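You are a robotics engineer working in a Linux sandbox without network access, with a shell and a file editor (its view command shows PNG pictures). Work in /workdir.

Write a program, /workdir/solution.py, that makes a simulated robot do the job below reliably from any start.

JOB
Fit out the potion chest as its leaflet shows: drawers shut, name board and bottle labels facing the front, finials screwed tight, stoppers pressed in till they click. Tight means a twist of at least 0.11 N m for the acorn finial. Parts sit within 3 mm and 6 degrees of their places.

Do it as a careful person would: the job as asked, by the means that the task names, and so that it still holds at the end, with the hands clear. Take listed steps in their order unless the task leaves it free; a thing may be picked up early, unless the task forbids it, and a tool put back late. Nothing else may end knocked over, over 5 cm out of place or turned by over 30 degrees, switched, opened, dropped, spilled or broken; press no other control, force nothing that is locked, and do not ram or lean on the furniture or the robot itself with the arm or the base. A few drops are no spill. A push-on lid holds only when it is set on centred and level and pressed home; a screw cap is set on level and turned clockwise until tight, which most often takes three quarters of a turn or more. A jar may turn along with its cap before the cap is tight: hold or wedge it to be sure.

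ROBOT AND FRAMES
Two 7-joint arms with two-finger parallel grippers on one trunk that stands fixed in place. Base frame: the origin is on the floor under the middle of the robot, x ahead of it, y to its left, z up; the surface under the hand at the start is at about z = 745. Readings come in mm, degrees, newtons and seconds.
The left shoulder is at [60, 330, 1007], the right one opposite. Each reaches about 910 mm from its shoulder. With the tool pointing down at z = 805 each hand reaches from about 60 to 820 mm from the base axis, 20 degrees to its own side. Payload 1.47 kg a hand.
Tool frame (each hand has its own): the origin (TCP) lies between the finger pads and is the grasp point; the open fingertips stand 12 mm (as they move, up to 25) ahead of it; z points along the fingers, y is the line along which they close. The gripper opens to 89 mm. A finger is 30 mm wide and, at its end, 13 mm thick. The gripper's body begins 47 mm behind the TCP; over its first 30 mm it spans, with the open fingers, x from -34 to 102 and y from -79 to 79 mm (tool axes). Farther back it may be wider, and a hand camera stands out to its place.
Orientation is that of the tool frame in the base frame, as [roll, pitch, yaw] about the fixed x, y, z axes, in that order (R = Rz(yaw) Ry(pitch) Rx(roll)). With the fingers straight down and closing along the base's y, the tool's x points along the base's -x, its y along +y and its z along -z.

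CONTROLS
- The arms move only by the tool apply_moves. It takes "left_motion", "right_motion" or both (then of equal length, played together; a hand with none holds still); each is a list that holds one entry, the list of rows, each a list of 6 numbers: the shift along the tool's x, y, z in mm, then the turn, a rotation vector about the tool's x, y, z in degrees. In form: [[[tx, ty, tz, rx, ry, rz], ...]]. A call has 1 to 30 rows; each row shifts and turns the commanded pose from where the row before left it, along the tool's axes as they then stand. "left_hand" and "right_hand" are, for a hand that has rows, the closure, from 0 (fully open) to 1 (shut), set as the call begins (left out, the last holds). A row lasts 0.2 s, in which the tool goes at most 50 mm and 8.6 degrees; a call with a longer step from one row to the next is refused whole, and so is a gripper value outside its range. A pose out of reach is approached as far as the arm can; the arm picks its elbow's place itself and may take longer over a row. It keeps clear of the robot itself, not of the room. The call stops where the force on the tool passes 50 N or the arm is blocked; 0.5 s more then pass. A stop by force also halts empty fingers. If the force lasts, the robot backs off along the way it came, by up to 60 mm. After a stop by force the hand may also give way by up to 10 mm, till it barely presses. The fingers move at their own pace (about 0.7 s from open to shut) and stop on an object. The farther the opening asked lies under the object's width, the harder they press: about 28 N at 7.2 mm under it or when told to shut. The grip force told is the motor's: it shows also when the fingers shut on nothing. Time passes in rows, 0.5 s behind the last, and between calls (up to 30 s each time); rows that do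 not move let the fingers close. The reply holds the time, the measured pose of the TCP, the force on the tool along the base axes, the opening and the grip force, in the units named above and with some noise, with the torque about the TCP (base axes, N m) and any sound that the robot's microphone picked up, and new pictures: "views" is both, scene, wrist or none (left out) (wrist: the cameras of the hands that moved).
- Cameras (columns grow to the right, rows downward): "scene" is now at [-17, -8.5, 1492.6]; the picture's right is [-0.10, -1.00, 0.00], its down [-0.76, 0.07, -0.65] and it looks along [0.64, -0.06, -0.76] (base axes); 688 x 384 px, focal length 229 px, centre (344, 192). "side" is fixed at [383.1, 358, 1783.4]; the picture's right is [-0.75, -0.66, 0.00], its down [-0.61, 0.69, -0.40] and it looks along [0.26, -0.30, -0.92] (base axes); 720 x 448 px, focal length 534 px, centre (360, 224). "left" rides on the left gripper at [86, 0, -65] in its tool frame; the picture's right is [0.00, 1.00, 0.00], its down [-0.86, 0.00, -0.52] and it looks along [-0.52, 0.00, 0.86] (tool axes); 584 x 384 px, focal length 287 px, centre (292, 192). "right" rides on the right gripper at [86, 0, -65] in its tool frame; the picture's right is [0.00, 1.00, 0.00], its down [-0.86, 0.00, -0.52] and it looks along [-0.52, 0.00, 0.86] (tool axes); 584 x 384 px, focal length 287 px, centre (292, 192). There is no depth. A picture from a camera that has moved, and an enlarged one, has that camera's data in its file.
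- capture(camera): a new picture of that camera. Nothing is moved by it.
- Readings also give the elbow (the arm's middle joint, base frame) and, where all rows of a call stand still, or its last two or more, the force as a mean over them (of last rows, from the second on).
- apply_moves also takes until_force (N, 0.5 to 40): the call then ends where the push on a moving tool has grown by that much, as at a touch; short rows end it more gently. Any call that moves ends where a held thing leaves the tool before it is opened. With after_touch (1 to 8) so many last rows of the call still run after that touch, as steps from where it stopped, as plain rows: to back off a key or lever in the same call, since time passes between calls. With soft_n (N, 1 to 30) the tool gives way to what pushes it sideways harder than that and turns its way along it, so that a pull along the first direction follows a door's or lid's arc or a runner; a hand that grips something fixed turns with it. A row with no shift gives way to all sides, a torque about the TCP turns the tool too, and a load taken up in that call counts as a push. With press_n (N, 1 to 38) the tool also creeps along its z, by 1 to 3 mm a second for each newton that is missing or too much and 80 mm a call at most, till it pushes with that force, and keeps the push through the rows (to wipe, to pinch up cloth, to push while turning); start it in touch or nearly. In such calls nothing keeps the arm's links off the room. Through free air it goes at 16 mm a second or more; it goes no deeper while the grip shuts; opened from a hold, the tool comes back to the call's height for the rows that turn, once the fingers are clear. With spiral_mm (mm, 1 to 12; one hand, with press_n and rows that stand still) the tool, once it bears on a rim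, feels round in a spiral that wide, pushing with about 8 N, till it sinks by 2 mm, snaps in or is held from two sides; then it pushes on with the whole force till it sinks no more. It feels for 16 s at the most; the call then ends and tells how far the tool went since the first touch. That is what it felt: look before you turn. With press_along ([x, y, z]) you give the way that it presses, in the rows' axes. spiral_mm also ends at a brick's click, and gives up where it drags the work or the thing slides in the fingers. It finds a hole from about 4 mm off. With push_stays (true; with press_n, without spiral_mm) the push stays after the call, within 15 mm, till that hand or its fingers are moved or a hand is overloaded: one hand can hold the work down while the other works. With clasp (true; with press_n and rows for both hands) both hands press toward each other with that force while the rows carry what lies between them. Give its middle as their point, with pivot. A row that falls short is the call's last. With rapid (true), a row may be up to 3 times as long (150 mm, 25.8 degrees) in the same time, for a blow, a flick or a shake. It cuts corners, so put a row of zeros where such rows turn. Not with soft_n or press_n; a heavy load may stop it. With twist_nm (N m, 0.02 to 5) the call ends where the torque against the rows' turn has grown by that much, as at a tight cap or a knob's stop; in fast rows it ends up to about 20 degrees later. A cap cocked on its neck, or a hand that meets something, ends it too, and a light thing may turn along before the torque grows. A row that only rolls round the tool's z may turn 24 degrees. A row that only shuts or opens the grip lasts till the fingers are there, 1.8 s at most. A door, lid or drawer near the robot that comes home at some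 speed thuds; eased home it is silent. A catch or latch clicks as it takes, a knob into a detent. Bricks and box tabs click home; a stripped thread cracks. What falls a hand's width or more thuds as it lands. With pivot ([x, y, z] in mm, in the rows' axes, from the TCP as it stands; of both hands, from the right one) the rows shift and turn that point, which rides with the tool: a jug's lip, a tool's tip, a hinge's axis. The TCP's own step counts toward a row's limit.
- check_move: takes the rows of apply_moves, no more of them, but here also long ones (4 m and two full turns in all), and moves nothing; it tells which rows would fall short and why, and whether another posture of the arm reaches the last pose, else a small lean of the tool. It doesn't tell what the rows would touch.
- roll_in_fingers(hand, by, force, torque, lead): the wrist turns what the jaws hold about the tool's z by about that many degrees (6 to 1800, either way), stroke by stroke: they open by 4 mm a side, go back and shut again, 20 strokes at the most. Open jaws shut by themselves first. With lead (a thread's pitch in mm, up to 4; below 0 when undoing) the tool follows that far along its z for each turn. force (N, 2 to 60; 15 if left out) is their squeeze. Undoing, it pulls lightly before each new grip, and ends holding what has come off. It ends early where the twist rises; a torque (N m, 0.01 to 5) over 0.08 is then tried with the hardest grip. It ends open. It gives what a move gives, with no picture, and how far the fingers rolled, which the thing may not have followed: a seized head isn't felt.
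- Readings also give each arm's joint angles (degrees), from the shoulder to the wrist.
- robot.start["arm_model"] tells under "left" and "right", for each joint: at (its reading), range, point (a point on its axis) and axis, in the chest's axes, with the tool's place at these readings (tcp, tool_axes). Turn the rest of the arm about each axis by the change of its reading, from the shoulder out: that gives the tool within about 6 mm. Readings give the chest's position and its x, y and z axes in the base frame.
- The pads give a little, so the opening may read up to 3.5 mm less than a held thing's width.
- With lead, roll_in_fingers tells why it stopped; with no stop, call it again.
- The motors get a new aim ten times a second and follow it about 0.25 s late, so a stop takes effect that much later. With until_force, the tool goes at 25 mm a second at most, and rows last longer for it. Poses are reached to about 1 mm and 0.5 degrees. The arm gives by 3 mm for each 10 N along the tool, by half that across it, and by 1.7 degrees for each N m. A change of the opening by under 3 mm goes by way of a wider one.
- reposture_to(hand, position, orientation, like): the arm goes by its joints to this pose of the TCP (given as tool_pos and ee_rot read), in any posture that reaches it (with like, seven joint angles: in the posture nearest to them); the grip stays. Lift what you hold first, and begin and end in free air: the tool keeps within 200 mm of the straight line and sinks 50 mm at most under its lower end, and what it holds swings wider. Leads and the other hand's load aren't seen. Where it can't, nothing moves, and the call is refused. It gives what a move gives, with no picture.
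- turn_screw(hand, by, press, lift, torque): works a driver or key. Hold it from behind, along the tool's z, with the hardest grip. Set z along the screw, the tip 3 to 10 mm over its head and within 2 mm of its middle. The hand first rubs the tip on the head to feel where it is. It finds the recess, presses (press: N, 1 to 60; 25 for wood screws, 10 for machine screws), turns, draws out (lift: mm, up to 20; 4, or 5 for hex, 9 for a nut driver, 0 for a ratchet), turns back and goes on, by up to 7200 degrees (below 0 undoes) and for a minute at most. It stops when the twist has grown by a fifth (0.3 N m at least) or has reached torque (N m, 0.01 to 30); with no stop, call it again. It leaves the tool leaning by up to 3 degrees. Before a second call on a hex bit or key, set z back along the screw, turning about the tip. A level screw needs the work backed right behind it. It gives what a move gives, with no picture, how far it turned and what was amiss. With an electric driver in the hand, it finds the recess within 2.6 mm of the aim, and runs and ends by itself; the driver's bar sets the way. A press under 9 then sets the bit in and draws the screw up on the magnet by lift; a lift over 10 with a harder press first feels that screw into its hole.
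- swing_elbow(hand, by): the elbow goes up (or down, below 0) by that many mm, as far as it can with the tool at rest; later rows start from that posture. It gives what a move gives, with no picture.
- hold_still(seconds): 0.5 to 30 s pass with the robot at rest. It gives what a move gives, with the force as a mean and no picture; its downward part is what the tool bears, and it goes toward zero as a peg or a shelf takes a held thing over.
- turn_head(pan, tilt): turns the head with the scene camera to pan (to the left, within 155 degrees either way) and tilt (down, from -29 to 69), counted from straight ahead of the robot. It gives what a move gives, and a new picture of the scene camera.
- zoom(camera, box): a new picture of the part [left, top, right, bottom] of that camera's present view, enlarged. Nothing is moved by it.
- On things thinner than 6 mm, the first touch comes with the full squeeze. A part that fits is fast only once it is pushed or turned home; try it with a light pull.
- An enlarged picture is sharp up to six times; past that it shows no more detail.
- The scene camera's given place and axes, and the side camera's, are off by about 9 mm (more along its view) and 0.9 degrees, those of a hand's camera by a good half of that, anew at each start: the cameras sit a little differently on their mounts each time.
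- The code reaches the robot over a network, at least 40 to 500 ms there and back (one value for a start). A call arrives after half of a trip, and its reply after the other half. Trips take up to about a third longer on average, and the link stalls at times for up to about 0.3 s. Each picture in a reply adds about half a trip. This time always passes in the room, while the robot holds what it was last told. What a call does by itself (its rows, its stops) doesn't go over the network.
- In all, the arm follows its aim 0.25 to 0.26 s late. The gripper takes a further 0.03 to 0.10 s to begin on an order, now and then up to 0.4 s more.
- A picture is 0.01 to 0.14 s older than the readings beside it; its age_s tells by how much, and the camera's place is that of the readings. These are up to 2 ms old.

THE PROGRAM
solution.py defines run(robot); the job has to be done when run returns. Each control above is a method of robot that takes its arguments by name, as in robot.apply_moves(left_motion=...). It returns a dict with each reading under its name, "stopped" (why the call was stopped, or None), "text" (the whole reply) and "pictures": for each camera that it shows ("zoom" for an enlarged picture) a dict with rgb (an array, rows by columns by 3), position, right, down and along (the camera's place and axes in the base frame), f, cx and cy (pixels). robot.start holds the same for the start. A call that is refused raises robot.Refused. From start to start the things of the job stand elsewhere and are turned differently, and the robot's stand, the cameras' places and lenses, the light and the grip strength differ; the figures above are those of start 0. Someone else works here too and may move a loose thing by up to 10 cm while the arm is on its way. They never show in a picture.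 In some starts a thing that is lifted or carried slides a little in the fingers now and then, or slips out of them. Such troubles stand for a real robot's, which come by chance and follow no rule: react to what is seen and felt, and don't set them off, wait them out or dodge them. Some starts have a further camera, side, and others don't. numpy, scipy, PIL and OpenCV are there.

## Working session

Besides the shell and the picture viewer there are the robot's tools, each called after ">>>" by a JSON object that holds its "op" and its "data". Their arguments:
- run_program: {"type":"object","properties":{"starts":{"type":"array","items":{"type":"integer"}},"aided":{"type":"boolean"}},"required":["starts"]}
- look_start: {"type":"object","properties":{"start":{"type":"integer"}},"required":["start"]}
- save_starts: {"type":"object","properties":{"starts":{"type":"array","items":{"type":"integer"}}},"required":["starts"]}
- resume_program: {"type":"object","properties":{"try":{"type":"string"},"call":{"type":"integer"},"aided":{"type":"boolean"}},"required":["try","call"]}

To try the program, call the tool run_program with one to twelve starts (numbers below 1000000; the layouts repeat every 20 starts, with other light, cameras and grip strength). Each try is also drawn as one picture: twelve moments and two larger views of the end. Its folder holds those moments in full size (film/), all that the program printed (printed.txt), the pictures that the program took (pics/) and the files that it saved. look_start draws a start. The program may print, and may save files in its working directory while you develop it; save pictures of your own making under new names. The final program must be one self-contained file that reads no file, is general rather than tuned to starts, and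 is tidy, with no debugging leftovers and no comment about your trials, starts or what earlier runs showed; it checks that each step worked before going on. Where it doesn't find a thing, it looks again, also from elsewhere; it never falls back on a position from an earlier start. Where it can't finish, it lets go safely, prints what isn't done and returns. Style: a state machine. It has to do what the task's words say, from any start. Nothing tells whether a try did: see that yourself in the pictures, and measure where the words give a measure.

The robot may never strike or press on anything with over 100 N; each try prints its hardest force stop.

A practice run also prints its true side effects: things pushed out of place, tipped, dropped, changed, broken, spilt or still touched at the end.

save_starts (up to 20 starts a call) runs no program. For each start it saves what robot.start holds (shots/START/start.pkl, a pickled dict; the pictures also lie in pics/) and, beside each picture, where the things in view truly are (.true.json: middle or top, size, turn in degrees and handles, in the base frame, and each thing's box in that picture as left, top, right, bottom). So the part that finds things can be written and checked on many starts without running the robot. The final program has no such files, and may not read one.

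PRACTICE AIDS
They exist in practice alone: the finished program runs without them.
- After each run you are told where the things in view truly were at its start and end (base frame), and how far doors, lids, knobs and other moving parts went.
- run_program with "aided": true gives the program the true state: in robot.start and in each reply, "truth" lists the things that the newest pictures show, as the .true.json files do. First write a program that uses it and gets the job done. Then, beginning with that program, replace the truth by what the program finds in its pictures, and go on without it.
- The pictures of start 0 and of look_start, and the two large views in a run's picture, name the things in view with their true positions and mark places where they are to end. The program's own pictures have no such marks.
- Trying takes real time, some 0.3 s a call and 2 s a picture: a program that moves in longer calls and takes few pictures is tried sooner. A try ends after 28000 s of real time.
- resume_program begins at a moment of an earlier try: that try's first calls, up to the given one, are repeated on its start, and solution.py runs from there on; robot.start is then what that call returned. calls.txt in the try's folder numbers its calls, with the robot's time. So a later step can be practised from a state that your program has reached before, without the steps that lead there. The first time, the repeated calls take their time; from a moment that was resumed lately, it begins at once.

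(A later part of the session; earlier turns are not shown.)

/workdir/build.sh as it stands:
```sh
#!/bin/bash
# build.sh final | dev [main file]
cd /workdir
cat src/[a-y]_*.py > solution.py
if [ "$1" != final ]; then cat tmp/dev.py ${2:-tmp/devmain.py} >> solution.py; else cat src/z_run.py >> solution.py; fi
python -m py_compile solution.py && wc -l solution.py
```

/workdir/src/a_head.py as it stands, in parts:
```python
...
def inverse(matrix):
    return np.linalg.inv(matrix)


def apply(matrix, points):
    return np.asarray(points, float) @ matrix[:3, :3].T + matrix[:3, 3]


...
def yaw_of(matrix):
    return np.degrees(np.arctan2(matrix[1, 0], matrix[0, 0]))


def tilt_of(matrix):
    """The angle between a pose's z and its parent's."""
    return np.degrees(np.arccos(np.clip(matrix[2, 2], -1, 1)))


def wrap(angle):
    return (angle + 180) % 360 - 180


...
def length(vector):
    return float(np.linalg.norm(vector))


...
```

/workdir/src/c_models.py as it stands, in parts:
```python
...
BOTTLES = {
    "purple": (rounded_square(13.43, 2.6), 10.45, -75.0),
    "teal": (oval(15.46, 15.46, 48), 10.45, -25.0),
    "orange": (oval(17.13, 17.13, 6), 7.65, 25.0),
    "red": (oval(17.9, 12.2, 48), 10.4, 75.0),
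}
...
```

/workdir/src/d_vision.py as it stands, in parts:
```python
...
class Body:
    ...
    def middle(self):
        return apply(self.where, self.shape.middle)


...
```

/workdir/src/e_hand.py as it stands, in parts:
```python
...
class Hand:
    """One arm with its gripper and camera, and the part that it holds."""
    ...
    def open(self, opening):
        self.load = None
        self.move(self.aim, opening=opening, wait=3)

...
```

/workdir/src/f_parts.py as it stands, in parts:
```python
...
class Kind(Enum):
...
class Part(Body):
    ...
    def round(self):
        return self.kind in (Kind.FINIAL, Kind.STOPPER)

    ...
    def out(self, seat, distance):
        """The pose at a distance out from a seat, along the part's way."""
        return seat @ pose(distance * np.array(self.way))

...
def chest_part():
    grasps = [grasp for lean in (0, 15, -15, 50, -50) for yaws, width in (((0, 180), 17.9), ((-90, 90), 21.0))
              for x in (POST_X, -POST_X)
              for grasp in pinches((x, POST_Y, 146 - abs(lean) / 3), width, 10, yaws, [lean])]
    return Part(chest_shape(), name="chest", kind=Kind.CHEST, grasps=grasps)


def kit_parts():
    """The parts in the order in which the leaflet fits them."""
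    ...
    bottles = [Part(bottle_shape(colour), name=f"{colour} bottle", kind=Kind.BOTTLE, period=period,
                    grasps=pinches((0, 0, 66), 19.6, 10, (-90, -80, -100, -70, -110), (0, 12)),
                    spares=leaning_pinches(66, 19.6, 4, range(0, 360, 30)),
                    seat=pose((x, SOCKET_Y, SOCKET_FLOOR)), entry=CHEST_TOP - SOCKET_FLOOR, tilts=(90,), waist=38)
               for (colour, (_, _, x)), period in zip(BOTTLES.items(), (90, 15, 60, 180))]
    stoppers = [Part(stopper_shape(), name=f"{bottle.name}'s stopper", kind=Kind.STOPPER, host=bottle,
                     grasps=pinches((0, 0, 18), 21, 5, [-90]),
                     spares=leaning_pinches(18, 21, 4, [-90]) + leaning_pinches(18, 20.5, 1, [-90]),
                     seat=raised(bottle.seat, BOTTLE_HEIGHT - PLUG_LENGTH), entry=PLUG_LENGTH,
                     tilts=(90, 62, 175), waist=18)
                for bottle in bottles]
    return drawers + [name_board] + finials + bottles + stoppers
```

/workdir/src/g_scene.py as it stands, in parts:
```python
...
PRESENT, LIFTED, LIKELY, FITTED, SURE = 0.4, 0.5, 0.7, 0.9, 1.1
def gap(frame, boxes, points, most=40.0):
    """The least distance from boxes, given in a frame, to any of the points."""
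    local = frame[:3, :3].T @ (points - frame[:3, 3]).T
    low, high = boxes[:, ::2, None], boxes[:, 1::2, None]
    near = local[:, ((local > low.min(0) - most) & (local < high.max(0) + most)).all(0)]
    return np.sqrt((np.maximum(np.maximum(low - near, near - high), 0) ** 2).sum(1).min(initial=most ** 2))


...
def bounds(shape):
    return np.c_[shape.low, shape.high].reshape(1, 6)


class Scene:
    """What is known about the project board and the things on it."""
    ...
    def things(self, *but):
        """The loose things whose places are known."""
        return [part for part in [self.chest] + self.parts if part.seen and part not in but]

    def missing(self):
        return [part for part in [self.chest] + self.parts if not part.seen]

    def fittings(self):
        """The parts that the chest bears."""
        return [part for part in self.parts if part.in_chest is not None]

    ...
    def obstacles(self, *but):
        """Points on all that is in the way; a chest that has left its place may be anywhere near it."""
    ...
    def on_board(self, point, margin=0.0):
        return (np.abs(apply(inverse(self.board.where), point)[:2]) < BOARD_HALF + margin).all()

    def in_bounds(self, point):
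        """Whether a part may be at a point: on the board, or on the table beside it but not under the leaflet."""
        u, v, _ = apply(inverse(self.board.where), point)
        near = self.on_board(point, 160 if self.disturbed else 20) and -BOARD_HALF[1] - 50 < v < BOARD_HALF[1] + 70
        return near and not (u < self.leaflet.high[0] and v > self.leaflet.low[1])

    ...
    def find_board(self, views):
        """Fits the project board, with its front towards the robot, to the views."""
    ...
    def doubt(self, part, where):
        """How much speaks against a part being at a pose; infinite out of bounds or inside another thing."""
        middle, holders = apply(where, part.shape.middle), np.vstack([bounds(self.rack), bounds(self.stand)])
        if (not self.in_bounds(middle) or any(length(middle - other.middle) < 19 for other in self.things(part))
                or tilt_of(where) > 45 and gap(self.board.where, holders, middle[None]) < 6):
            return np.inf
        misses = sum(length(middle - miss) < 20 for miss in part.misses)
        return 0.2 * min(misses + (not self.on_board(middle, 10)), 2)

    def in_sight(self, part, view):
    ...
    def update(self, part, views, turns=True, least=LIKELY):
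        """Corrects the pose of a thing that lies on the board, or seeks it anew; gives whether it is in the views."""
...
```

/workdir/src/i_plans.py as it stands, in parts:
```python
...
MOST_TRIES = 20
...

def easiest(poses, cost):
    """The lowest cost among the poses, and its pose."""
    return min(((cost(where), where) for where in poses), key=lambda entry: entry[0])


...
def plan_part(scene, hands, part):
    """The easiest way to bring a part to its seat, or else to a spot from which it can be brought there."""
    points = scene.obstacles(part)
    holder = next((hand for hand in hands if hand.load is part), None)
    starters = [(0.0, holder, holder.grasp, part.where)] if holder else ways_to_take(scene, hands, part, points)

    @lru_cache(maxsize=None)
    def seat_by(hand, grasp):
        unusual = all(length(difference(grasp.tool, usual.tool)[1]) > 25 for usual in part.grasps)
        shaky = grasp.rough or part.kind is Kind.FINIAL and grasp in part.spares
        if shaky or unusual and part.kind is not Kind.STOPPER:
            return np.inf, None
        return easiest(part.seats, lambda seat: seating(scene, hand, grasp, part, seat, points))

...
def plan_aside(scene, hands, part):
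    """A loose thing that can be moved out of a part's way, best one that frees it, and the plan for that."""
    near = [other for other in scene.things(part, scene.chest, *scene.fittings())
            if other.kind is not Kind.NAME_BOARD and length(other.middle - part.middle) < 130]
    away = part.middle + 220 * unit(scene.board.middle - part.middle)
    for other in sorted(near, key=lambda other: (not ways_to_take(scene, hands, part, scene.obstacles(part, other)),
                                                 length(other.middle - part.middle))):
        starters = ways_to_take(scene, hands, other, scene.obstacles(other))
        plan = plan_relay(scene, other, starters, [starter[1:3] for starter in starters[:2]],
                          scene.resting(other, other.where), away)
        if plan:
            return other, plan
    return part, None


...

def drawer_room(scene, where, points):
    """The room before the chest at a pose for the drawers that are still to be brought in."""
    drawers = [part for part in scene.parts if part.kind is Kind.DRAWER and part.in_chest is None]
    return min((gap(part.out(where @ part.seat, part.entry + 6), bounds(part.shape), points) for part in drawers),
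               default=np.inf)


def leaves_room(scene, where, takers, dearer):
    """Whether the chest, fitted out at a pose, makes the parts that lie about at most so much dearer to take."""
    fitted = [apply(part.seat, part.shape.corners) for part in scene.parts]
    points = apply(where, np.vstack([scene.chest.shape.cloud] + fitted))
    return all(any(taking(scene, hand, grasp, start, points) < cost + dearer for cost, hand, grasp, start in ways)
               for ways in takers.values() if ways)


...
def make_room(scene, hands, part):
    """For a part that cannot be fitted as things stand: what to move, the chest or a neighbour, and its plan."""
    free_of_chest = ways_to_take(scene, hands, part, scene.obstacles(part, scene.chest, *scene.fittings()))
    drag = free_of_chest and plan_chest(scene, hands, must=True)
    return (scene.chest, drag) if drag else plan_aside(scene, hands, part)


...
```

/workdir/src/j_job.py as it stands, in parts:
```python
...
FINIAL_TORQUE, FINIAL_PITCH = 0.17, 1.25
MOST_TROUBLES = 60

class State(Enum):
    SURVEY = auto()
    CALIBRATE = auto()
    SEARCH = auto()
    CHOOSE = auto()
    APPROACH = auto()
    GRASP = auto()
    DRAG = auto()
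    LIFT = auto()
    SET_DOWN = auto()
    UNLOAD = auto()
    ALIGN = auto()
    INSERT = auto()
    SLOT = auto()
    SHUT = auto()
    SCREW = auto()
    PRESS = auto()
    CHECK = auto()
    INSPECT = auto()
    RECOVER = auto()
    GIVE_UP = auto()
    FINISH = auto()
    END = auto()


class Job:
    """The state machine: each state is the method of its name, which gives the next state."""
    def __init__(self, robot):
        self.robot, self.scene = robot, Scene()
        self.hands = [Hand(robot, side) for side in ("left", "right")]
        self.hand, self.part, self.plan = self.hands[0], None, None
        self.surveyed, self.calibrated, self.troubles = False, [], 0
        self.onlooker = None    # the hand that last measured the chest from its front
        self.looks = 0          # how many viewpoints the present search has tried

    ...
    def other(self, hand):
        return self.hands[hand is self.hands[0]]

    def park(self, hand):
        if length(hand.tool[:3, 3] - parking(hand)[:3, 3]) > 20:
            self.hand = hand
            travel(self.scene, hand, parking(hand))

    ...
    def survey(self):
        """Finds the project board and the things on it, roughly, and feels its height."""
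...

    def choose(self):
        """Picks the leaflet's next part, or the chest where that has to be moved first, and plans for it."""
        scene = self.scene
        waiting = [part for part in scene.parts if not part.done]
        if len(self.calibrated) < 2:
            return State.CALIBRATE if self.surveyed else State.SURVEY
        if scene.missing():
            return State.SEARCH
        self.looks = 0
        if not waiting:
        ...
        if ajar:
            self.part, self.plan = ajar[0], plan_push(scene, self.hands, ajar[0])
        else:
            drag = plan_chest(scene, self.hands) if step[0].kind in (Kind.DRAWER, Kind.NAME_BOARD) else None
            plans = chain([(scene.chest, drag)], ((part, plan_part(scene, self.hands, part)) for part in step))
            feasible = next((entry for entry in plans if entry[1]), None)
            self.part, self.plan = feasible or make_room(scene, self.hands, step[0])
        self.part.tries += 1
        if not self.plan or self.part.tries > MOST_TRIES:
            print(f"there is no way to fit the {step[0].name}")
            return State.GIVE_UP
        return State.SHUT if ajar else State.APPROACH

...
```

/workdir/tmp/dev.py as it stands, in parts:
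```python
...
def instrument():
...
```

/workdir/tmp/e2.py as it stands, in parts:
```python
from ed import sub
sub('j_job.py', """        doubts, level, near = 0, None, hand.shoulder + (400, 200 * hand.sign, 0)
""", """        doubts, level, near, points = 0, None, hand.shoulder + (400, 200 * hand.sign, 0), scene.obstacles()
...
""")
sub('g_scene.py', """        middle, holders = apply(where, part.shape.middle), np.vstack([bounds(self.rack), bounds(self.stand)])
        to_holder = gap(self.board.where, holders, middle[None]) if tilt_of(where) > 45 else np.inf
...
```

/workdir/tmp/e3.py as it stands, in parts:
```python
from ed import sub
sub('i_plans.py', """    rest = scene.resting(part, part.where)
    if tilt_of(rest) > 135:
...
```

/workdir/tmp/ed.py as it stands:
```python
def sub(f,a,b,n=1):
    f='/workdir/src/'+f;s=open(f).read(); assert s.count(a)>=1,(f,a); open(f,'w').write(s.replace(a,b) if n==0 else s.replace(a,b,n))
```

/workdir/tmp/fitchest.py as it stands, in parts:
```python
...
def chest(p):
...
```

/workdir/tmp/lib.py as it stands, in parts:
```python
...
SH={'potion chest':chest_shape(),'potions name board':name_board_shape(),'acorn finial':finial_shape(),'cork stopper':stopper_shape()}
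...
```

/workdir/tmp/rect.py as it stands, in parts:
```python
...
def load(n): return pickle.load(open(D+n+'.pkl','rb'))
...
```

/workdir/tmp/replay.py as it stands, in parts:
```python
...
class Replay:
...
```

```bash
cd /workdir/tmp; grep -nE "fit name board|in_sight name|^== (SUR|CAL)|capture" ../runs/045_start238/trace.txt | head -40 | cut -c1-160; python pic.py 045_start238 2 4 >/dev/null; cat pic.py | head -20
```

```text
1:== SURVEY call 0  left cpu 1
3:2 capture left  
5:4 capture right  
10:      fit name board 1.14 [-8.57  0.4   0.  ] [-0.    0.    4.34] @ [ 613.18 -132.65  782.9 ] 160.3
27:9 capture left  
40:22 capture right  
46:== CALIBRATE call 27  right cpu 12
48:29 capture right  
50:31 capture right  
52:33 capture right  
54:35 capture right  
56:37 capture right  
58:== CALIBRATE call 37  right cpu 21
63:42 capture left  
65:44 capture left  
67:46 capture left  
69:48 capture left  
71:50 capture left  
73:52 capture left  
80:55 capture left [('potion chest', [622.0, -79.0, 854.0], 161.0, 0)] 
85:58 capture left  
90:61 capture left [('cream chest ', [428.0, 104.0, 773.0], -91.0, 0)] 
95:64 capture left [('cream chest ', [427.0, 104.0, 850.0], -90.0, 0)] 
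101:66 capture left [('cream chest ', [657.0, 22.0, 875.0], 161.0, 0)] 
116:72 capture left [('cream chest ', [657.0, 20.0, 876.0], 161.0, 0)] 
124:75 capture left [('cream chest ', [654.0, 14.0, 792.0], 161.0, 0), ('acorn finial', [645.0, 66.0, 770.0], 86.0, 0)] 
147:92 capture left [('potion chest', [622.0, -79.0, 854.0], 161.0, 0)] 
156:95 capture left  
161:98 capture left [('blue chest d', [429.0, 294.0, 773.0], -91.0, 0)] 
166:101 capture left [('blue chest d', [430.0, 294.0, 851.0], -90.0, 0)] 
174:105 capture left [('blue chest d', [485.0, 64.0, 851.0], -91.0, 0)] 
188:113 capture left  
193:116 capture left [('red potion b', [521.0, 143.0, 789.0], -71.0, 0)] 
199:120 capture left [('red potion b', [520.0, 143.0, 868.0], -70.0, 1)] 
207:124 capture left [('red potion b', [464.0, -16.0, 867.0], -70.0, 1)] 
"pic.py RUN call call ... -> tmp/pic.png"
from replay import *
R=Replay(sys.argv[1]); ims=[]
for c in sys.argv[2:]:
    r=R.log[int(c)-1][2]; p=list(r['pictures'].values())[0]; im=np.ascontiguousarray(p['rgb'][...,::-1]); im=cv2.resize(im,(584,384))
    cv2.putText(im,c,(5,20),0,0.7,(0,0,255),2); ims.append(im)
while len(ims)%2: ims.append(ims[0]*0)
cv2.imwrite('/workdir/tmp/pic.png',np.vstack([np.hstack(ims[i:i+2]) for i in range(0,len(ims),2)]))
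```

View /workdir/tmp/pic.png

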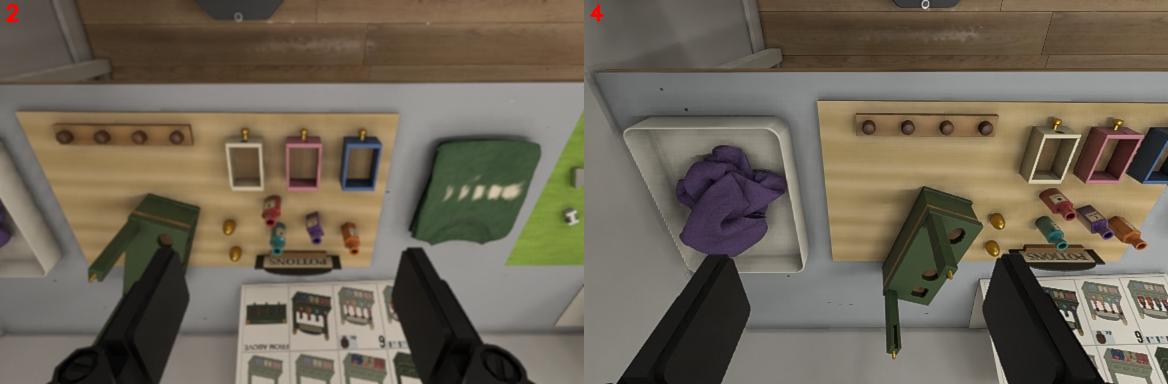

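```bash
cd /workdir/tmp; sed -n 5,24p ../runs/045_start238/trace.txt | cut -c1-140; cat > t62.py <<'EOF'
from replay import *
import glob,re
# in all dev runs: where was each part believed to be after calibration, against the truth at that time?
bad=0;n=0
for d in sorted(glob.glob('/workdir/runs/0[34]*_start*')):
    if not os.path.exists(d+'/states.pkl'): continue
    try:
        S=pickle.load(open(d+'/states.pkl','rb'));start,log=pickle.load(open(d+'/log.pkl','rb'))
    except Exception as e: continue
    s=[x for x in S if x[1]=='APPROACH']
    if not s or S[0][1]!='SURVEY': continue
    n+=1
    T={}
    for r in [start]+[r for _,_,r in log[:s[0][0]] if isinstance(r,dict)]:
        for t in r.get('truth',[]) or []: T[(t['name'],round(t['centre'][0]/25),round(t['centre'][1]/25))]=t
    if not T: continue
    parts=[chest_part()]+kit_parts();out=[]
    for p,st in zip(parts,s[0][2]['parts']):
        m=apply(st['where'],p.shape.middle);e=min(length((np.array(t['centre'])-m)[:2]) for t in T.values() if 'centre' in t)
        if e>6: out.append((p.name[:16],round(e)))
    if out: print(os.path.basename(d),out)
print(n)
EOF
python t62.py | cut -c1-200
```

```text
4 capture right  
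      fit chest 1.27 [-6.19 -6.2  -0.  ] [ 0.   -0.    4.49] @ [614.21 -82.84 854.5 ] 160.5
      fit pink drawer 1.62 [ 0.93 14.11  0.  ] [ -0.    -0.   172.97] @ [419.38 197.27 773.  ] -91.0
      fit cream drawer 1.30 [-4.11 17.09  0.  ] [ -0.   -0.  173.1] @ [418.87 101.74 773.  ] -90.9
      fit blue drawer 1.66 [-0.78 12.55 -0.  ] [ -0.    -0.   173.06] @ [420.19 292.23 773.  ] -90.9
      fit name board 1.14 [-8.57  0.4   0.  ] [-0.    0.    4.34] @ [ 613.18 -132.65  782.9 ] 160.3
      fit left finial 1.63 [-0.04 -0.11 -0.  ] [-0.   -0.    1.03] @ [633.45  57.93 770.5 ] 1.0
      fit right finial 1.55 [-0.27  0.75 -0.  ] [ 0.   -0.   -0.57] @ [565.22  52.84 770.5 ] -0.6
      fit purple bottle 1.01 [-4.37 -0.18 -0.  ] [ 0.    0.   15.82] @ [552.83 220.47 789.01] 75.8
      fit teal bottle 1.19 [-5.55 -2.26 -0.  ] [   0.      0.   -137.55] @ [576.86 149.66 789.01] -125.6
      fit orange bottle 1.33 [-3.27  0.58 -0.  ] [   0.      0.   -153.42] @ [577.44 289.07 789.01] -105.4
      fit red bottle 1.21 [-1.38  1.52 -0.  ] [   0.      0.   -170.14] @ [512.21 140.74 789.01] -74.1
      fit purple bottle's stopper 1.32 [-0.06  0.48  0.  ] [-0.    0.    1.49] @ [ 380.31 -129.19  769.8 ] 1.5
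      fit teal bottle's stopper 1.36 [0.45 0.39 0.  ] [-0.    0.    0.34] @ [ 379.97 -189.97  769.8 ] 0.3
      fit orange bottle's stopper 1.47 [-0.11  0.52  0.  ] [-0.    0.   -1.63] @ [380.6  -68.64 769.8 ] -1.6
      fit red bottle's stopper 1.38 [-0.44  0.07  0.  ] [-0.    0.   -0.74] @ [381.01  -8.14 769.8 ] -0.7
      fit purple bottle 0.90 [-3.35  0.19 -0.  ] [-0.    0.   10.84] @ [567.02 224.06 789.01] 22.8
      fit purple bottle 1.00 [-4.74 -0.1  -0.  ] [ 0.    0.   16.93] @ [552.58 220.19 789.01] 76.9
5 18s repos r [ 368.  -332.2 1118.6] F [-0.2 -0.1 -0.1] w 88.9 J7 -139.9  
6 20s repos r [ 330.2 -490.4 1097. ] F [0.3 0.4 0.1] w 88.9 J7 -130.5  
031_start61 [("teal bottle's st", 9), ("red bottle's sto", 9)]
031_start70 [("red bottle's sto", 11)]
031_start73 [("orange bottle's ", 7), ("red bottle's sto", 7)]
031_start75 [("orange bottle's ", 6)]
037_start123 [("orange bottle's ", 11), ("red bottle's sto", 12)]
037_start124 [("orange bottle's ", 7), ("red bottle's sto", 7)]
037_start128 [("purple bottle's ", 8)]
039_start150 [("purple bottle's ", 7), ("orange bottle's ", 8)]
039_start160 [("orange bottle's ", 15)]
045_start238 [('name board', 43), ("purple bottle's ", 8), ("teal bottle's st", 8)]
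74
```

```bash
cd /workdir/tmp; cat > e_now.py <<'EOF'
from ed import sub
sub('g_scene.py', '''        middle, holders = apply(where, part.shape.middle), np.vstack([bounds(self.rack), bounds(self.stand)])
        if (not self.in_bounds(middle) or any(length(middle - other.middle) < 19 for other in self.things(part))
                or tilt_of(where) > 45 and gap(self.board.where, holders, middle[None]) < 6):
            return np.inf
        misses = sum(length(middle - miss) < 20 for miss in part.misses)
        return 0.2 * min(misses + (not self.on_board(middle, 10)), 2)
''', '''        middle, others = apply(where, part.shape.middle), self.things(part, *self.fittings())
        off_rack, off_stand = (gap(self.board.where, bounds(shape), middle[None]) for shape in (self.rack, self.stand))
        if (not self.in_bounds(middle) or any(length(middle - other.middle) < 19 for other in others)
                or self.chest in others and gap(self.chest.where, bounds(self.chest.shape), middle[None]) < 3
                or tilt_of(where) > 45 and min(off_rack, off_stand) < 6):
            return np.inf
        misses = sum(length(middle - miss) < 20 for miss in part.misses)
        astray = 2 * (off_stand > 30) if part.kind is Kind.NAME_BOARD else not self.on_board(middle, 10)
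        return 0.2 * min(misses + astray, 2)
''')
sub('i_plans.py', '''def drawer_room(scene, where, points):
    """The room before the chest at a pose for the drawers that are still to be brought in."""
    drawers = [part for part in scene.parts if part.kind is Kind.DRAWER and part.in_chest is None]
    return min((gap(part.out(where @ part.seat, part.entry + 6), bounds(part.shape), points) for part in drawers),
               default=np.inf)


''', '')
sub('i_plans.py', '''def easiest(poses, cost):''', '''def drawer_room(parts, where, points):
    """The room before the chest at a pose for those of the parts that are drawers still to be brought in."""
    drawers = [part for part in parts if part.kind is Kind.DRAWER and part.in_chest is None]
    return min((gap(part.out(where @ part.seat, part.entry + 6), bounds(part.shape), points) for part in drawers),
               default=np.inf)


def easiest(poses, cost):''')
sub('i_plans.py', 'drawer_room(scene, ', 'drawer_room(scene.parts, ', 0)
sub('i_plans.py', '''    if not must and drawer_room(scene.parts, chest.where, points) > 3 and leaves_room(scene, chest.where, takers, 1.1):
''', '''    if not must and drawer_room(loose, chest.where, points) > 3 and leaves_room(scene, chest.where, takers, 1.1):
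''')
sub('i_plans.py', 'drawer_room(scene.parts, where, points)) > 12', 'drawer_room(loose, where, points)) > 12')
sub('i_plans.py', '''    points = scene.obstacles(part)
    holder = next(''', '''    points = scene.obstacles(part)
    if drawer_room([part], scene.chest.where, points) < 1:
        return None
    holder = next(''')
sub('i_plans.py', '''            if other.kind is not Kind.NAME_BOARD and length(other.middle - part.middle) < 130]''',
'''            if other.kind is not Kind.NAME_BOARD and gap(part.where, bounds(part.shape), other.middle[None], 200) < 115]''')
sub('i_plans.py', '''    return (scene.chest, drag) if drag else plan_aside(scene, hands, part)
''', '''    if drag:
        return scene.chest, drag
    return plan_aside(scene, hands, scene.chest if free_of_chest and part.kind is Kind.DRAWER else part)
''')
sub('j_job.py', '''    SEARCH = auto()
''', '''    SEARCH = auto()
    REVIEW = auto()
''')
sub('j_job.py', '''        self.surveyed, self.calibrated, self.troubles = False, [], 0
''', '''        self.surveyed, self.calibrated, self.troubles, self.reviews = False, [], 0, 0
''')
sub('j_job.py', '''    def choose(self):
''', '''    def review(self):
        """Stops trusting the places of the parts that lie about, so that they are all sought anew."""
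        self.reviews += 1
        self.park(self.hand)
        for part in self.scene.things(self.scene.chest, *self.scene.fittings()):
            part.seen = False
        return State.SEARCH

    def choose(self):
''')
sub('j_job.py', '''        if not self.plan or self.part.tries > MOST_TRIES:
''', '''        if self.reviews < MOST_REVIEWS and (not self.plan or self.part.tries > 8 * (self.reviews + 1)):
            return State.REVIEW
        if not self.plan or self.part.tries > MOST_TRIES:
''')
sub('j_job.py', 'MOST_TROUBLES = 60', 'MOST_TROUBLES, MOST_REVIEWS = 60, 2')
EOF
python e_now.py; cd ..; ./build.sh dev; awk 'length>120' src/*.py; grep -n "def plan_aside" -A16 src/i_plans.py; cat tmp/lib.py | head -30; cd tmp; cat > t63.py <<'EOF'
from replay import *
instrument()
R=Replay(sys.argv[1]);job=Job(R)
try: job.survey()
except SystemExit as e: print(e)
EOF
python t63.py 045_start238 | grep -E "name board|chest|diverg"
```

```text
2371 solution.py
151:def plan_aside(scene, hands, part):
152-    """A loose thing that can be moved out of a part's way, best one that frees it, and the plan for that."""
153-    near = [other for other in scene.things(part, scene.chest, *scene.fittings())
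154-            if other.kind is not Kind.NAME_BOARD and gap(part.where, bounds(part.shape), other.middle[None], 200) < 115]
155-    away = part.middle + 220 * unit(scene.board.middle - part.middle)
156-    for other in sorted(near, key=lambda other: (not ways_to_take(scene, hands, part, scene.obstacles(part, other)),
157-                                                 length(other.middle - part.middle))):
158-        starters = ways_to_take(scene, hands, other, scene.obstacles(other))
159-        plan = plan_relay(scene, other, starters, [starter[1:3] for starter in starters[:2]],
160-                          scene.resting(other, other.where), away)
161-        if plan:
162-            return other, plan
163-    return part, None
164-
165-
166-def plan_push(scene, hands, part):
167-    """The easiest way to push a drawer home by its knob, with the shut fingers."""
import glob,pickle,json,sys,os,time
for _f in sorted(glob.glob('/workdir/src/[a-y]_*.py')): exec(compile(open(_f).read(),_f,'exec'),globals())
np.set_printoptions(precision=2,suppress=True,linewidth=200)
sys.path.insert(0,'/workdir/tmp')
CAM=np.eye(4);CAM[:3,:3]=np.array([[0,1,0],[-.8555,0,-.5177],[-.5177,0,.8555]]).T;CAM[:3,3]=(86,0,-65)
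SH={'potion chest':chest_shape(),'potions name board':name_board_shape(),'acorn finial':finial_shape(),'cork stopper':stopper_shape()}
for c in('pink','cream','blue'): SH[c+' chest drawer']=drawer_shape(c)
for c in BOTTLES: SH[c+' potion bottle']=bottle_shape(c)
def mkview(p,eye,w=89):
    v=View(p,eye);v.tool=v.nominal@inverse(CAM);v.blinds=[Body(finger_shape(round(w)),v.tool)];return v
def truebodies(T):
    out=[]
    for t in T:
        if t['name'] in SH and not t.get('tilt'):
            s=SH[t['name']];W=upright((0,0,0),t['yaw']);W[:3,3]=np.array(t['centre'])-apply(W,s.middle)
            if abs(W[2,3]-754.3)<1.5: W[2,3]=754.3
            b=Body(s,W);b.name=t['name'];out.append(b)
    return out
def overlay(v,bodies,others=(),k=2):
    im=cv2.resize(np.uint8(np.clip(v.image,0,255)),None,fx=k,fy=k,interpolation=cv2.INTER_CUBIC)
    for b in bodies:
        P,n,f,w=match_edges(b,v,[o for o in (*bodies,*others) if o is not b],2)
        U=v.project(apply(b.where,P))
        for u,e,ww in zip(U,np.abs(((U-f)*n).sum(1)),w):
            cv2.circle(im,(int(u[0]*k),int(u[1]*k)),1 if k>1 else 0,(0,255,0) if e<.9 and ww>.05 else (255,0,0),-1)
    return im
def show(ims,cols=2,name='m.png'):
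    ims=list(ims)+[ims[0]*0]*(-len(ims)%cols)
    cv2.imwrite('/workdir/tmp/'+name,np.vstack([np.hstack(ims[i:i+cols]) for i in range(0,len(ims),cols)])[...,::-1])
PAL=np.array([(200,170,110),(150,150,160),(0,0,0),(130,85,40),(40,130,40),(255,255,210),(255,150,190),(40,90,255),(255,220,0),(150,0,220),(0,220,220),(255,120,0),(220,0,0),(90,30,30)])
      fit chest 1.27 [-6.19 -6.2  -0.  ] [ 0.   -0.    4.49] @ [614.21 -82.84 854.5 ] 160.5
      fit name board 0.91 [-0.37 -5.18 -0.  ] [ 0.   -0.   -6.48] @ [650.2  186.24 782.9 ] -90.5
      fit name board 0.85 [-3.27 -0.56 -0.  ] [0.   0.   5.97] @ [664.36 193.35 782.9 ] -90.0
      fit name board 0.92 [-0.39 -5.15 -0.  ] [ 0.   -0.   -6.47] @ [650.23 186.26 782.9 ] -90.5Traceback (most recent call last):
  File "/workdir/tmp/t63.py", line 4, in <module>
    try: job.survey()
         ~~~~~~~~~~^^
  File "dev.py", line 57, in g
    try: return f(self)
                ~^^^^^^
  File "/workdir/src/j_job.py", line 239, in survey
    levels += filter(None, [self.touch_board()])
                            ~~~~~~~~~~~~~~~~^^
  File "/workdir/src/j_job.py", line 116, in touch_board
    travel(scene, hand, raised(tool, HOVER))
    ~~~~~~^^^^^^^^^^^^^^^^^^^^^^^^^^^^^^^^^^
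  File "/workdir/src/h_paths.py", line 81, in travel
    hand.reposture(tool, joints)
    ~~~~~~~~~~~~~~^^^^^^^^^^^^^^
  File "/workdir/src/e_hand.py", line 140, in reposture
    raise Trouble(f"the {self.side} arm was stopped on its way")
lib.Trouble: the left arm was stopped on its way
```

```bash
cd /workdir/tmp; cat > e_now.py <<'EOF'
from ed import sub
sub('g_scene.py', '''        off_rack, off_stand = (gap(self.board.where, bounds(shape), middle[None]) for shape in (self.rack, self.stand))
        if (not self.in_bounds(middle) or any(length(middle - other.middle) < 19 for other in others)
                or self.chest in others and gap(self.chest.where, bounds(self.chest.shape), middle[None]) < 3
                or tilt_of(where) > 45 and min(off_rack, off_stand) < 6):
''', '''        off_rack, off_stand = (gap(self.board.where, bounds(shape), middle[None]) for shape in (self.rack, self.stand))
        off_chest = gap(self.chest.where, bounds(self.chest.shape), middle[None]) if self.chest in others else np.inf
        if (not self.in_bounds(middle) or any(length(middle - other.middle) < 19 for other in others)
                or off_chest < part.shape.radius / 6 or tilt_of(where) > 45 and min(off_rack, off_stand) < 6):
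''')
EOF
python e_now.py; cd ..; awk 'length>120' src/*.py; cd tmp; cat > t64.py <<'EOF'
from replay import *
from collections import Counter
# which things moved (>8 mm) between two consecutive sightings while no hand was near them
C=Counter();sc=[]
for d in sorted(glob.glob('/workdir/runs/0[234]*_start*')):
    if not os.path.exists(d+'/states.pkl'): continue
    try: S=pickle.load(open(d+'/states.pkl','rb'));start,log=pickle.load(open(d+'/log.pkl','rb'))
    except Exception as e: continue
    if not S or S[0][1]!='SURVEY' or not start.get('truth'): continue
    C['runs']+=1;last={};near={}
    for i,r in enumerate([start]+[r for _,_,r in log]):
        if not isinstance(r,dict): continue
        if 'left_tool_pos' in r:
            for k,p in last.items():
                if min(length(np.array(r[s+'_tool_pos'])-p) for s in('left','right'))<(150 if k=='potion chest' else 60): near[k]=True
        for t in r.get('truth',[]) or []:
            k=t['name']
            if k not in SH or k in('acorn finial','cork stopper'): continue
            p=np.array(t['centre'])
            if k in last and length(p-last[k])>8 and not near.get(k) and last[k][2]<(860 if k=='potion chest' else 790) and abs(last[k][2]-p[2])<1.5 and not (k.endswith('drawer') and p[2]>780): C[k]+=1
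            last[k]=p;near.setdefault(k,False)
print(C)
EOF
python t64.py; cd ../runs; for d in 039_start15*; do grep -A12 "== APPROACH.*name board" $d/trace.txt | grep -m1 "fit name board" | awk '{printf "%s ",$4}'; done
```

```text
Counter({'runs': 83})
1.60 1.32 1.55 1.71 1.71 1.67 1.48 1.76 
```

```bash
cd /workdir/runs; cat 0*/printed.txt | grep -E "not where it was|not between|did not shut|way down to" | sed -E 's/(pink|cream|blue|left|right|purple|teal|orange|red) //; s/bottle.s //' | sort | uniq -c | sort -rn | head -20; cd ../tmp; cat > t64.py <<'EOF'
from replay import *
from collections import Counter
C=Counter()
for d in sorted(glob.glob('/workdir/runs/0[234]*_start*')):
    if not os.path.exists(d+'/states.pkl'): continue
    try: S=pickle.load(open(d+'/states.pkl','rb'));start,log=pickle.load(open(d+'/log.pkl','rb'))
    except Exception as e: continue
    if not S or S[0][1]!='SURVEY' or not start.get('truth'): continue
    C['runs']+=1;last={};names=['potion chest','pink chest drawer','cream chest drawer','blue chest drawer','potions name board',0,0]+[c+' potion bottle' for c in BOTTLES]+[0]*4
    first={}
    for n,st,s in S:
        if st in('LIFT','DRAG') and s['part'] is not None: first.setdefault(names[s['part']],n-2)
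    for i,r in enumerate([start]+[r for _,_,r in log]):
        if not isinstance(r,dict): continue
        for t in r.get('truth',[]) or []:
            k=t['name']
            if k not in names or i>first.get(k,1e9 if k!='potion chest' else first.get('pink chest drawer',0)): continue
            p=np.array(t['centre'])
            if k in last and length(p-last[k])>8: C[k]+=1;print(os.path.basename(d),k,i,p-last[k],[(st,names[s['part']]) for n,st,s in S if n<=i and s['part'] is not None][-1:])
            last[k]=p
print(C)
EOF
python t64.py | cut -c1-150 | tail -25
```

```text
     30 approach: the stopper is not where it was
     27 grasp: the finial is not between the fingers
     19 grasp: the stopper is not between the fingers
     15 align: the chest is not where it was
     12 approach: the drawer is not where it was
     11 approach: the name board is not where it was
      8 grasp: the drawer is not between the fingers
      8 approach: the bottle is not where it was
      7 approach: the finial is not where it was
      3 grasp: the fingers met something on their way down to the finial
      2 grasp: the fingers met something on their way down to the stopper
      2 grasp: the fingers met something on their way down to the drawer
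      2 grasp: the fingers did not shut on the finial as they should
      2 drag: the chest is not where it was
      1 grasp: the fingers did not shut on the bottle as they should
033_start119 teal potion bottle 327 [  14. -238.    1.] [('RECOVER', 'pink chest drawer')]
033_start119 teal potion bottle 328 [  1.   1. -58.] [('RECOVER', 'pink chest drawer')]
033_start119 teal potion bottle 329 [ -1.  -1. -59.] [('RECOVER', 'pink chest drawer')]
033_start119 teal potion bottle 332 [  0.   1. -22.] [('RECOVER', 'pink chest drawer')]
033_start119 teal potion bottle 335 [  1.  -1. -16.] [('RECOVER', 'pink chest drawer')]
033_start119 orange potion bottle 351 [ 0. -2. 79.] [('RECOVER', 'pink chest drawer')]
033_start119 orange potion bottle 353 [ 1.  0. 70.] [('RECOVER', 'pink chest drawer')]
033_start119 orange potion bottle 354 [-19. -24.  68.] [('RECOVER', 'pink chest drawer')]
033_start119 orange potion bottle 355 [  28. -410.    2.] [('RECOVER', 'pink chest drawer')]
033_start119 orange potion bottle 356 [  0.   0. -59.] [('RECOVER', 'pink chest drawer')]
033_start119 orange potion bottle 357 [  0.   1. -58.] [('RECOVER', 'pink chest drawer')]
033_start119 orange potion bottle 360 [  0.   0. -21.] [('RECOVER', 'pink chest drawer')]
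033_start119 orange potion bottle 363 [  1.   0. -15.] [('RECOVER', 'pink chest drawer')]
033_start119 red potion bottle 379 [-1. -1. 79.] [('RECOVER', 'pink chest drawer')]
033_start119 red potion bottle 381 [ 0.  0. 80.] [('RECOVER', 'pink chest drawer')]
033_start119 red potion bottle 382 [  79. -324.    0.] [('RECOVER', 'pink chest drawer')]
033_start119 red potion bottle 383 [  0.  -1. -57.] [('RECOVER', 'pink chest drawer')]
033_start119 red potion bottle 386 [  0.   0. -21.] [('RECOVER', 'pink chest drawer')]
033_start119 red potion bottle 389 [  0.   0. -16.] [('RECOVER', 'pink chest drawer')]
036_start104 cream chest drawer 98 [-18.  75.   0.] [('GRASP', 'cream chest drawer')]
036_start120 pink chest drawer 59 [51.  9.  0.] [('GRASP', 'pink chest drawer')]
039_start153 cream chest drawer 96 [-15.  94.   0.] [('GRASP', 'cream chest drawer')]
041_start164 blue chest drawer 132 [ 44. -75.   0.] [('GRASP', 'blue chest drawer')]
042_start188 blue chest drawer 136 [ 13. -68.   0.] [('RECOVER', 'blue chest drawer')]
Counter({'runs': 83, 'blue chest drawer': 9, 'cream chest drawer': 9, 'teal potion bottle': 8, 'orange potion bottle': 8, 'purple potion bottle': 6, '
```

```bash
cd /workdir/runs; grep -c "name board is not where" 0*/printed.txt | grep -v ":0" | tr '\n' ' '; echo; grep -c "chest is not where" 0*/printed.txt | grep -v ":0" | tr '\n' ' '; echo; cd ../tmp; python t64.py > o1.txt; grep -E "name board|potion chest [0-9]" o1.txt | cut -c1-140 | head; tail -1 o1.txt; grep -v 033_start119 o1.txt | grep -E "GRASP|APPROACH" | wc -l
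```

```text
026_start46/printed.txt:2 029_start46/printed.txt:7 032_start82/printed.txt:1 033_start110/printed.txt:1 
012_start8/printed.txt:1 013_start2/printed.txt:1 013_start8/printed.txt:1 033_start110/printed.txt:2 036_start104/printed.txt:1 036_start108/printed.txt:5 036_start120/printed.txt:5 038_start148/printed.txt:1 
033_start119 potions name board 178 [ 1.  0. 78.] [('RECOVER', 'pink chest drawer')]
033_start119 potions name board 180 [  1.   0. 101.] [('RECOVER', 'pink chest drawer')]
033_start119 potions name board 181 [  -3. -308.   37.] [('RECOVER', 'pink chest drawer')]
033_start119 potions name board 186 [  0.  -1. -20.] [('RECOVER', 'pink chest drawer')]
033_start119 potions name board 198 [  0.   1. -32.] [('RECOVER', 'pink chest drawer')]
Counter({'runs': 83, 'blue chest drawer': 9, 'cream chest drawer': 9, 'teal potion bottle': 8, 'orange potion bottle': 8, 'purple potion bot
Counter({'runs': 83, 'blue chest drawer': 9, 'cream chest drawer': 9, 'teal potion bottle': 8, 'orange potion bottle': 8, 'purple potion bottle': 6, 'red potion bottle': 6, 'potions name board': 5, 'pink chest drawer': 2})
5
```

```bash
cd /workdir/runs; for d in 032_start82 033_start110 029_start46; do echo $d; grep -m1 -B12 -A8 "name board is not where" $d/trace.txt | grep -E "fit name|^==|TROUB|name" | cut -c1-150 | head -9; done
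```

```text
032_start82
== CHOOSE call 172 blue drawer right cpu 82
== APPROACH call 172 name board right cpu 86
      fit name board -0.81 [37.88 -1.99  0.  ] [ 0.    0.   -0.03] @ [209.22 191.65 774.22] -90.2
   TROUBLE the name board is not where it was
== RECOVER call 176 name board right cpu 87
== CHOOSE call 177 name board right cpu 87
== SEARCH call 177 name board right cpu 87
033_start110
== CHOOSE call 206 chest right cpu 109
== APPROACH call 206 name board right cpu 114
      fit name board -0.20 [ 0.49 -0.65 -0.  ] [ 0.   -0.   -0.19] @ [ 359.76 -217.59  774.12] -90.1
   TROUBLE the name board is not where it was
== RECOVER call 212 name board right cpu 115
== CHOOSE call 213 name board right cpu 115
== SEARCH call 213 name board right cpu 115
029_start46
== CHOOSE call 311 chest right cpu 24
== APPROACH call 311 name board right cpu 27
      fit name board -0.54 [ 2.05 -0.12 -0.  ] [ 0.  -0.  -1.3] @ [ 241.02 -170.88  773.91] -104.2
   TROUBLE the name board is not where it was
== RECOVER call 314 name board right cpu 28
== CHOOSE call 315 name board right cpu 28
== SEARCH call 315 name board right cpu 28
```

>>> {"op": "save_starts", "data": {"starts": [1002,1006,1007,1018,1022,1026,1027,1038,1042,1046,1047,1058,1062,1066,1067,1078,1098,1118,1138,1158]}}

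```text
shots/1002: start.pkl, pics/000_scene.true.json, pics/000_right.true.json, pics/000_left.true.json, pics/000_side.true.json
shots/1006: start.pkl, pics/000_scene.true.json, pics/000_right.true.json, pics/000_left.true.json, pics/000_side.true.json
shots/1007: start.pkl, pics/000_scene.true.json, pics/000_right.true.json, pics/000_left.true.json, pics/000_side.true.json
shots/1018: start.pkl, pics/000_scene.true.json, pics/000_right.true.json, pics/000_left.true.json, pics/000_side.true.json
shots/1022: start.pkl, pics/000_scene.true.json, pics/000_right.true.json, pics/000_left.true.json, pics/000_side.true.json
shots/1026: start.pkl, pics/000_scene.true.json, pics/000_right.true.json, pics/000_left.true.json, pics/000_side.true.json
shots/1027: start.pkl, pics/000_scene.true.json, pics/000_right.true.json, pics/000_left.true.json, pics/000_side.true.json
shots/1038: start.pkl, pics/000_scene.true.json, pics/000_right.true.json, pics/000_left.true.json, pics/000_side.true.json
shots/1042: start.pkl, pics/000_scene.true.json, pics/000_right.true.json, pics/000_left.true.json, pics/000_side.true.json
shots/1046: start.pkl, pics/000_scene.true.json, pics/000_right.true.json, pics/000_left.true.json, pics/000_side.true.json
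shots/1047: start.pkl, pics/000_scene.true.json, pics/000_right.true.json, pics/000_left.true.json, pics/000_side.true.json
shots/1058: start.pkl, pics/000_scene.true.json, pics/000_right.true.json, pics/000_left.true.json, pics/000_side.true.json
shots/1062: start.pkl, pics/000_scene.true.json, pics/000_right.true.json, pics/000_left.true.json, pics/000_side.true.json
shots/1066: start.pkl, pics/000_scene.true.json, pics/000_right.true.json, pics/000_left.true.json, pics/000_side.true.json
shots/1067: start.pkl, pics/000_scene.true.json, pics/000_right.true.json, pics/000_left.true.json, pics/000_side.true.json
shots/1078: start.pkl, pics/000_scene.true.json, pics/000_right.true.json, pics/000_left.true.json, pics/000_side.true.json
shots/1098: start.pkl, pics/000_scene.true.json, pics/000_right.true.json, pics/000_left.true.json, pics/000_side.true.json
shots/1118: start.pkl, pics/000_scene.true.json, pics/000_right.true.json, pics/000_left.true.json, pics/000_side.true.json
shots/1138: start.pkl, pics/000_scene.true.json, pics/000_right.true.json, pics/000_left.true.json, pics/000_side.true.json
shots/1158: start.pkl, pics/000_scene.true.json, pics/000_right.true.json, pics/000_left.true.json, pics/000_side.true.json
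```

```bash
cd /workdir; ls shots | tr '\n' ' '; ls shots/1018 shots/1018/pics 2>/dev/null; ls runs/043_start200/pics | head -8
```

```text
0 1 10 1002 1006 1007 1018 1022 1026 1027 1038 1042 1046 1047 1058 1062 1066 1067 1078 1098 11 1118 1138 1158 12 13 14 15 16 17 18 19 2 20 21 22 23 24 25 26 27 28 29 3 30 31 32 33 34 35 36 37 38 39 4 46 5 50 52 54 58 6 7 8 9 shots/1018:
pics
start.pkl

shots/1018/pics:
000_left.json
000_left.png
000_left.true.json
000_right.json
000_right.png
000_right.true.json
000_scene.json
000_scene.png
000_scene.true.json
000_side.json
000_side.png
000_side.true.json
000_left.json
000_left.png
000_right.json
000_right.png
000_scene.json
000_scene.png
000_side.json
000_side.png
```

```bash
cd /workdir/tmp; cat > t65.py <<'EOF'
"offline survey on the start pictures (and on the logged overview pictures); lists false finds"
from replay import *
def survey(views,T,name):
    scene=Scene()
    if not scene.find_board(views): print(name,'no board');return
    for least, view, part in product((SURE, LIKELY), views[::-1], [scene.chest] + scene.parts):
        if not part.seen: scene.update(part,[view],least=least)
    out=[]
    for p in scene.things():
        key={Kind.CHEST:'potion chest',Kind.NAME_BOARD:'name board',Kind.FINIAL:'finial',Kind.STOPPER:'stopper'}.get(p.kind) or p.name.split()[0]+(' chest' if p.kind is Kind.DRAWER else ' potion')
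        e=[(length((np.array(t['centre'])-p.middle)[:2]),t) for t in T if key in t['name']]
        e,t=min(e,key=lambda x:x[0]) if e else (999,None)
        if e>25: out.append((p.name,round(e),apply(inverse(scene.board.where),p.middle).round().tolist()))
        elif p.kind in(Kind.CHEST,Kind.NAME_BOARD) and abs(wrap(yaw_of(p.where)-t['yaw']))>15: out.append((p.name,'yaw',round(wrap(yaw_of(p.where)-t['yaw']))))
    print(name,'FALSE' if out else 'ok',out or '','missing',len(scene.missing()),[p.name for p in scene.missing() if p.kind in(Kind.CHEST,Kind.NAME_BOARD)] or '',flush=True)
k,n=int(sys.argv[1]),int(sys.argv[2])
class Fake:
    def __init__(s,start): s.start=start
for d in sorted(glob.glob('/workdir/shots/*'),key=lambda d:-int(os.path.basename(d)))[k::n]:
    start=pickle.load(open(d+'/start.pkl','rb'));T=[]
    for f in glob.glob(d+'/pics/*.true.json'):
        j=json.load(open(f));T+=j if isinstance(j,list) else j['things']
    hands=[Hand(Fake(start),s) for s in('left','right')]
    survey([h.view(start) for h in hands],[t for t in T if 'centre' in t],os.path.basename(d))
EOF
head -c 400 ../shots/1018/pics/000_left.true.json; echo; export OMP_NUM_THREADS=1; (timeout 550 python t65.py 0 2 > o1.txt 2>&1 &  timeout 550 python t65.py 1 2 > o2.txt 2>&1; wait); cat o1.txt o2.txt | grep -v " ok " | cut -c1-220; cat o1.txt o2.txt | grep -c " ok "
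```

```text
{"time_s": 0.0, "things": [{"name": "potion chest", "centre": [622.0, -79.0, 854.0], "size": [220.0, 100.0, 201.0], "yaw": 161.0, "tilt": 0, "foot_top_z": [754.0, 955.0], "box": [54, 188, 196, 371]}, {"name": "pink chest drawer", "centre": [428.0, 199.0, 773.0], "size": [56.0, 101.0, 38.0], "yaw": -91.0, "tilt": 0, "foot_top_z": [754.0, 792.0], "box": [294, 113, 337, 187]}, {"name": "cream chest d
1158 FALSE [('blue drawer', 39, [-280.0, -73.0, 19.0])] missing 0 
1006 FALSE [('purple bottle', 32, [-189.0, 39.0, 35.0])] missing 1 
38 FALSE [('pink drawer', 46, [-187.0, -71.0, 19.0])] missing 0 
36 FALSE [('blue drawer', 37, [-279.0, -68.0, 19.0])] missing 0 
26 FALSE [('pink drawer', 32, [-177.0, -77.0, 19.0])] missing 0 
14 FALSE [("purple bottle's stopper", 187, [-84.0, -2.0, 13.0])] missing 4 
2 FALSE [('pink drawer', 35, [-182.0, -31.0, 19.0])] missing 5 ['name board']
1047 FALSE [('pink drawer', 30, [-174.0, -79.0, 19.0])] missing 0 
1042 FALSE [('pink drawer', 40, [-186.0, -85.0, 19.0]), ('name board', 35, [-182.0, 128.0, 29.0]), ('purple bottle', 57, [-240.0, 46.0, 35.0]), ("purple bottle's stopper", 193, [-92.0, -16.0, 13.0])] missing 6 
1022 FALSE [('pink drawer', 67, [-93.0, -37.0, 19.0]), ('purple bottle', 52, [-241.0, 106.0, 35.0]), ("purple bottle's stopper", 223, [-166.0, -19.0, 13.0]), ("teal bottle's stopper", 227, [-175.0, -37.0, 13.0])] missing
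1002 FALSE [("orange bottle's stopper", 216, [-165.0, -69.0, 13.0])] missing 3 ['name board']
50 FALSE [('name board', 27, [-176.0, 137.0, 29.0]), ('purple bottle', 84, [-259.0, 59.0, 35.0])] missing 1 
23 FALSE [('pink drawer', 38, [-170.0, -25.0, 19.0]), ('purple bottle', 36, [-203.0, 92.0, 35.0])] missing 3 ['chest', 'name board']
21 FALSE [('blue drawer', 28, [-254.0, -34.0, 19.0])] missing 3 ['chest', 'name board']
17 FALSE [('blue drawer', 27, [-260.0, -30.0, 19.0])] missing 0 
50
```

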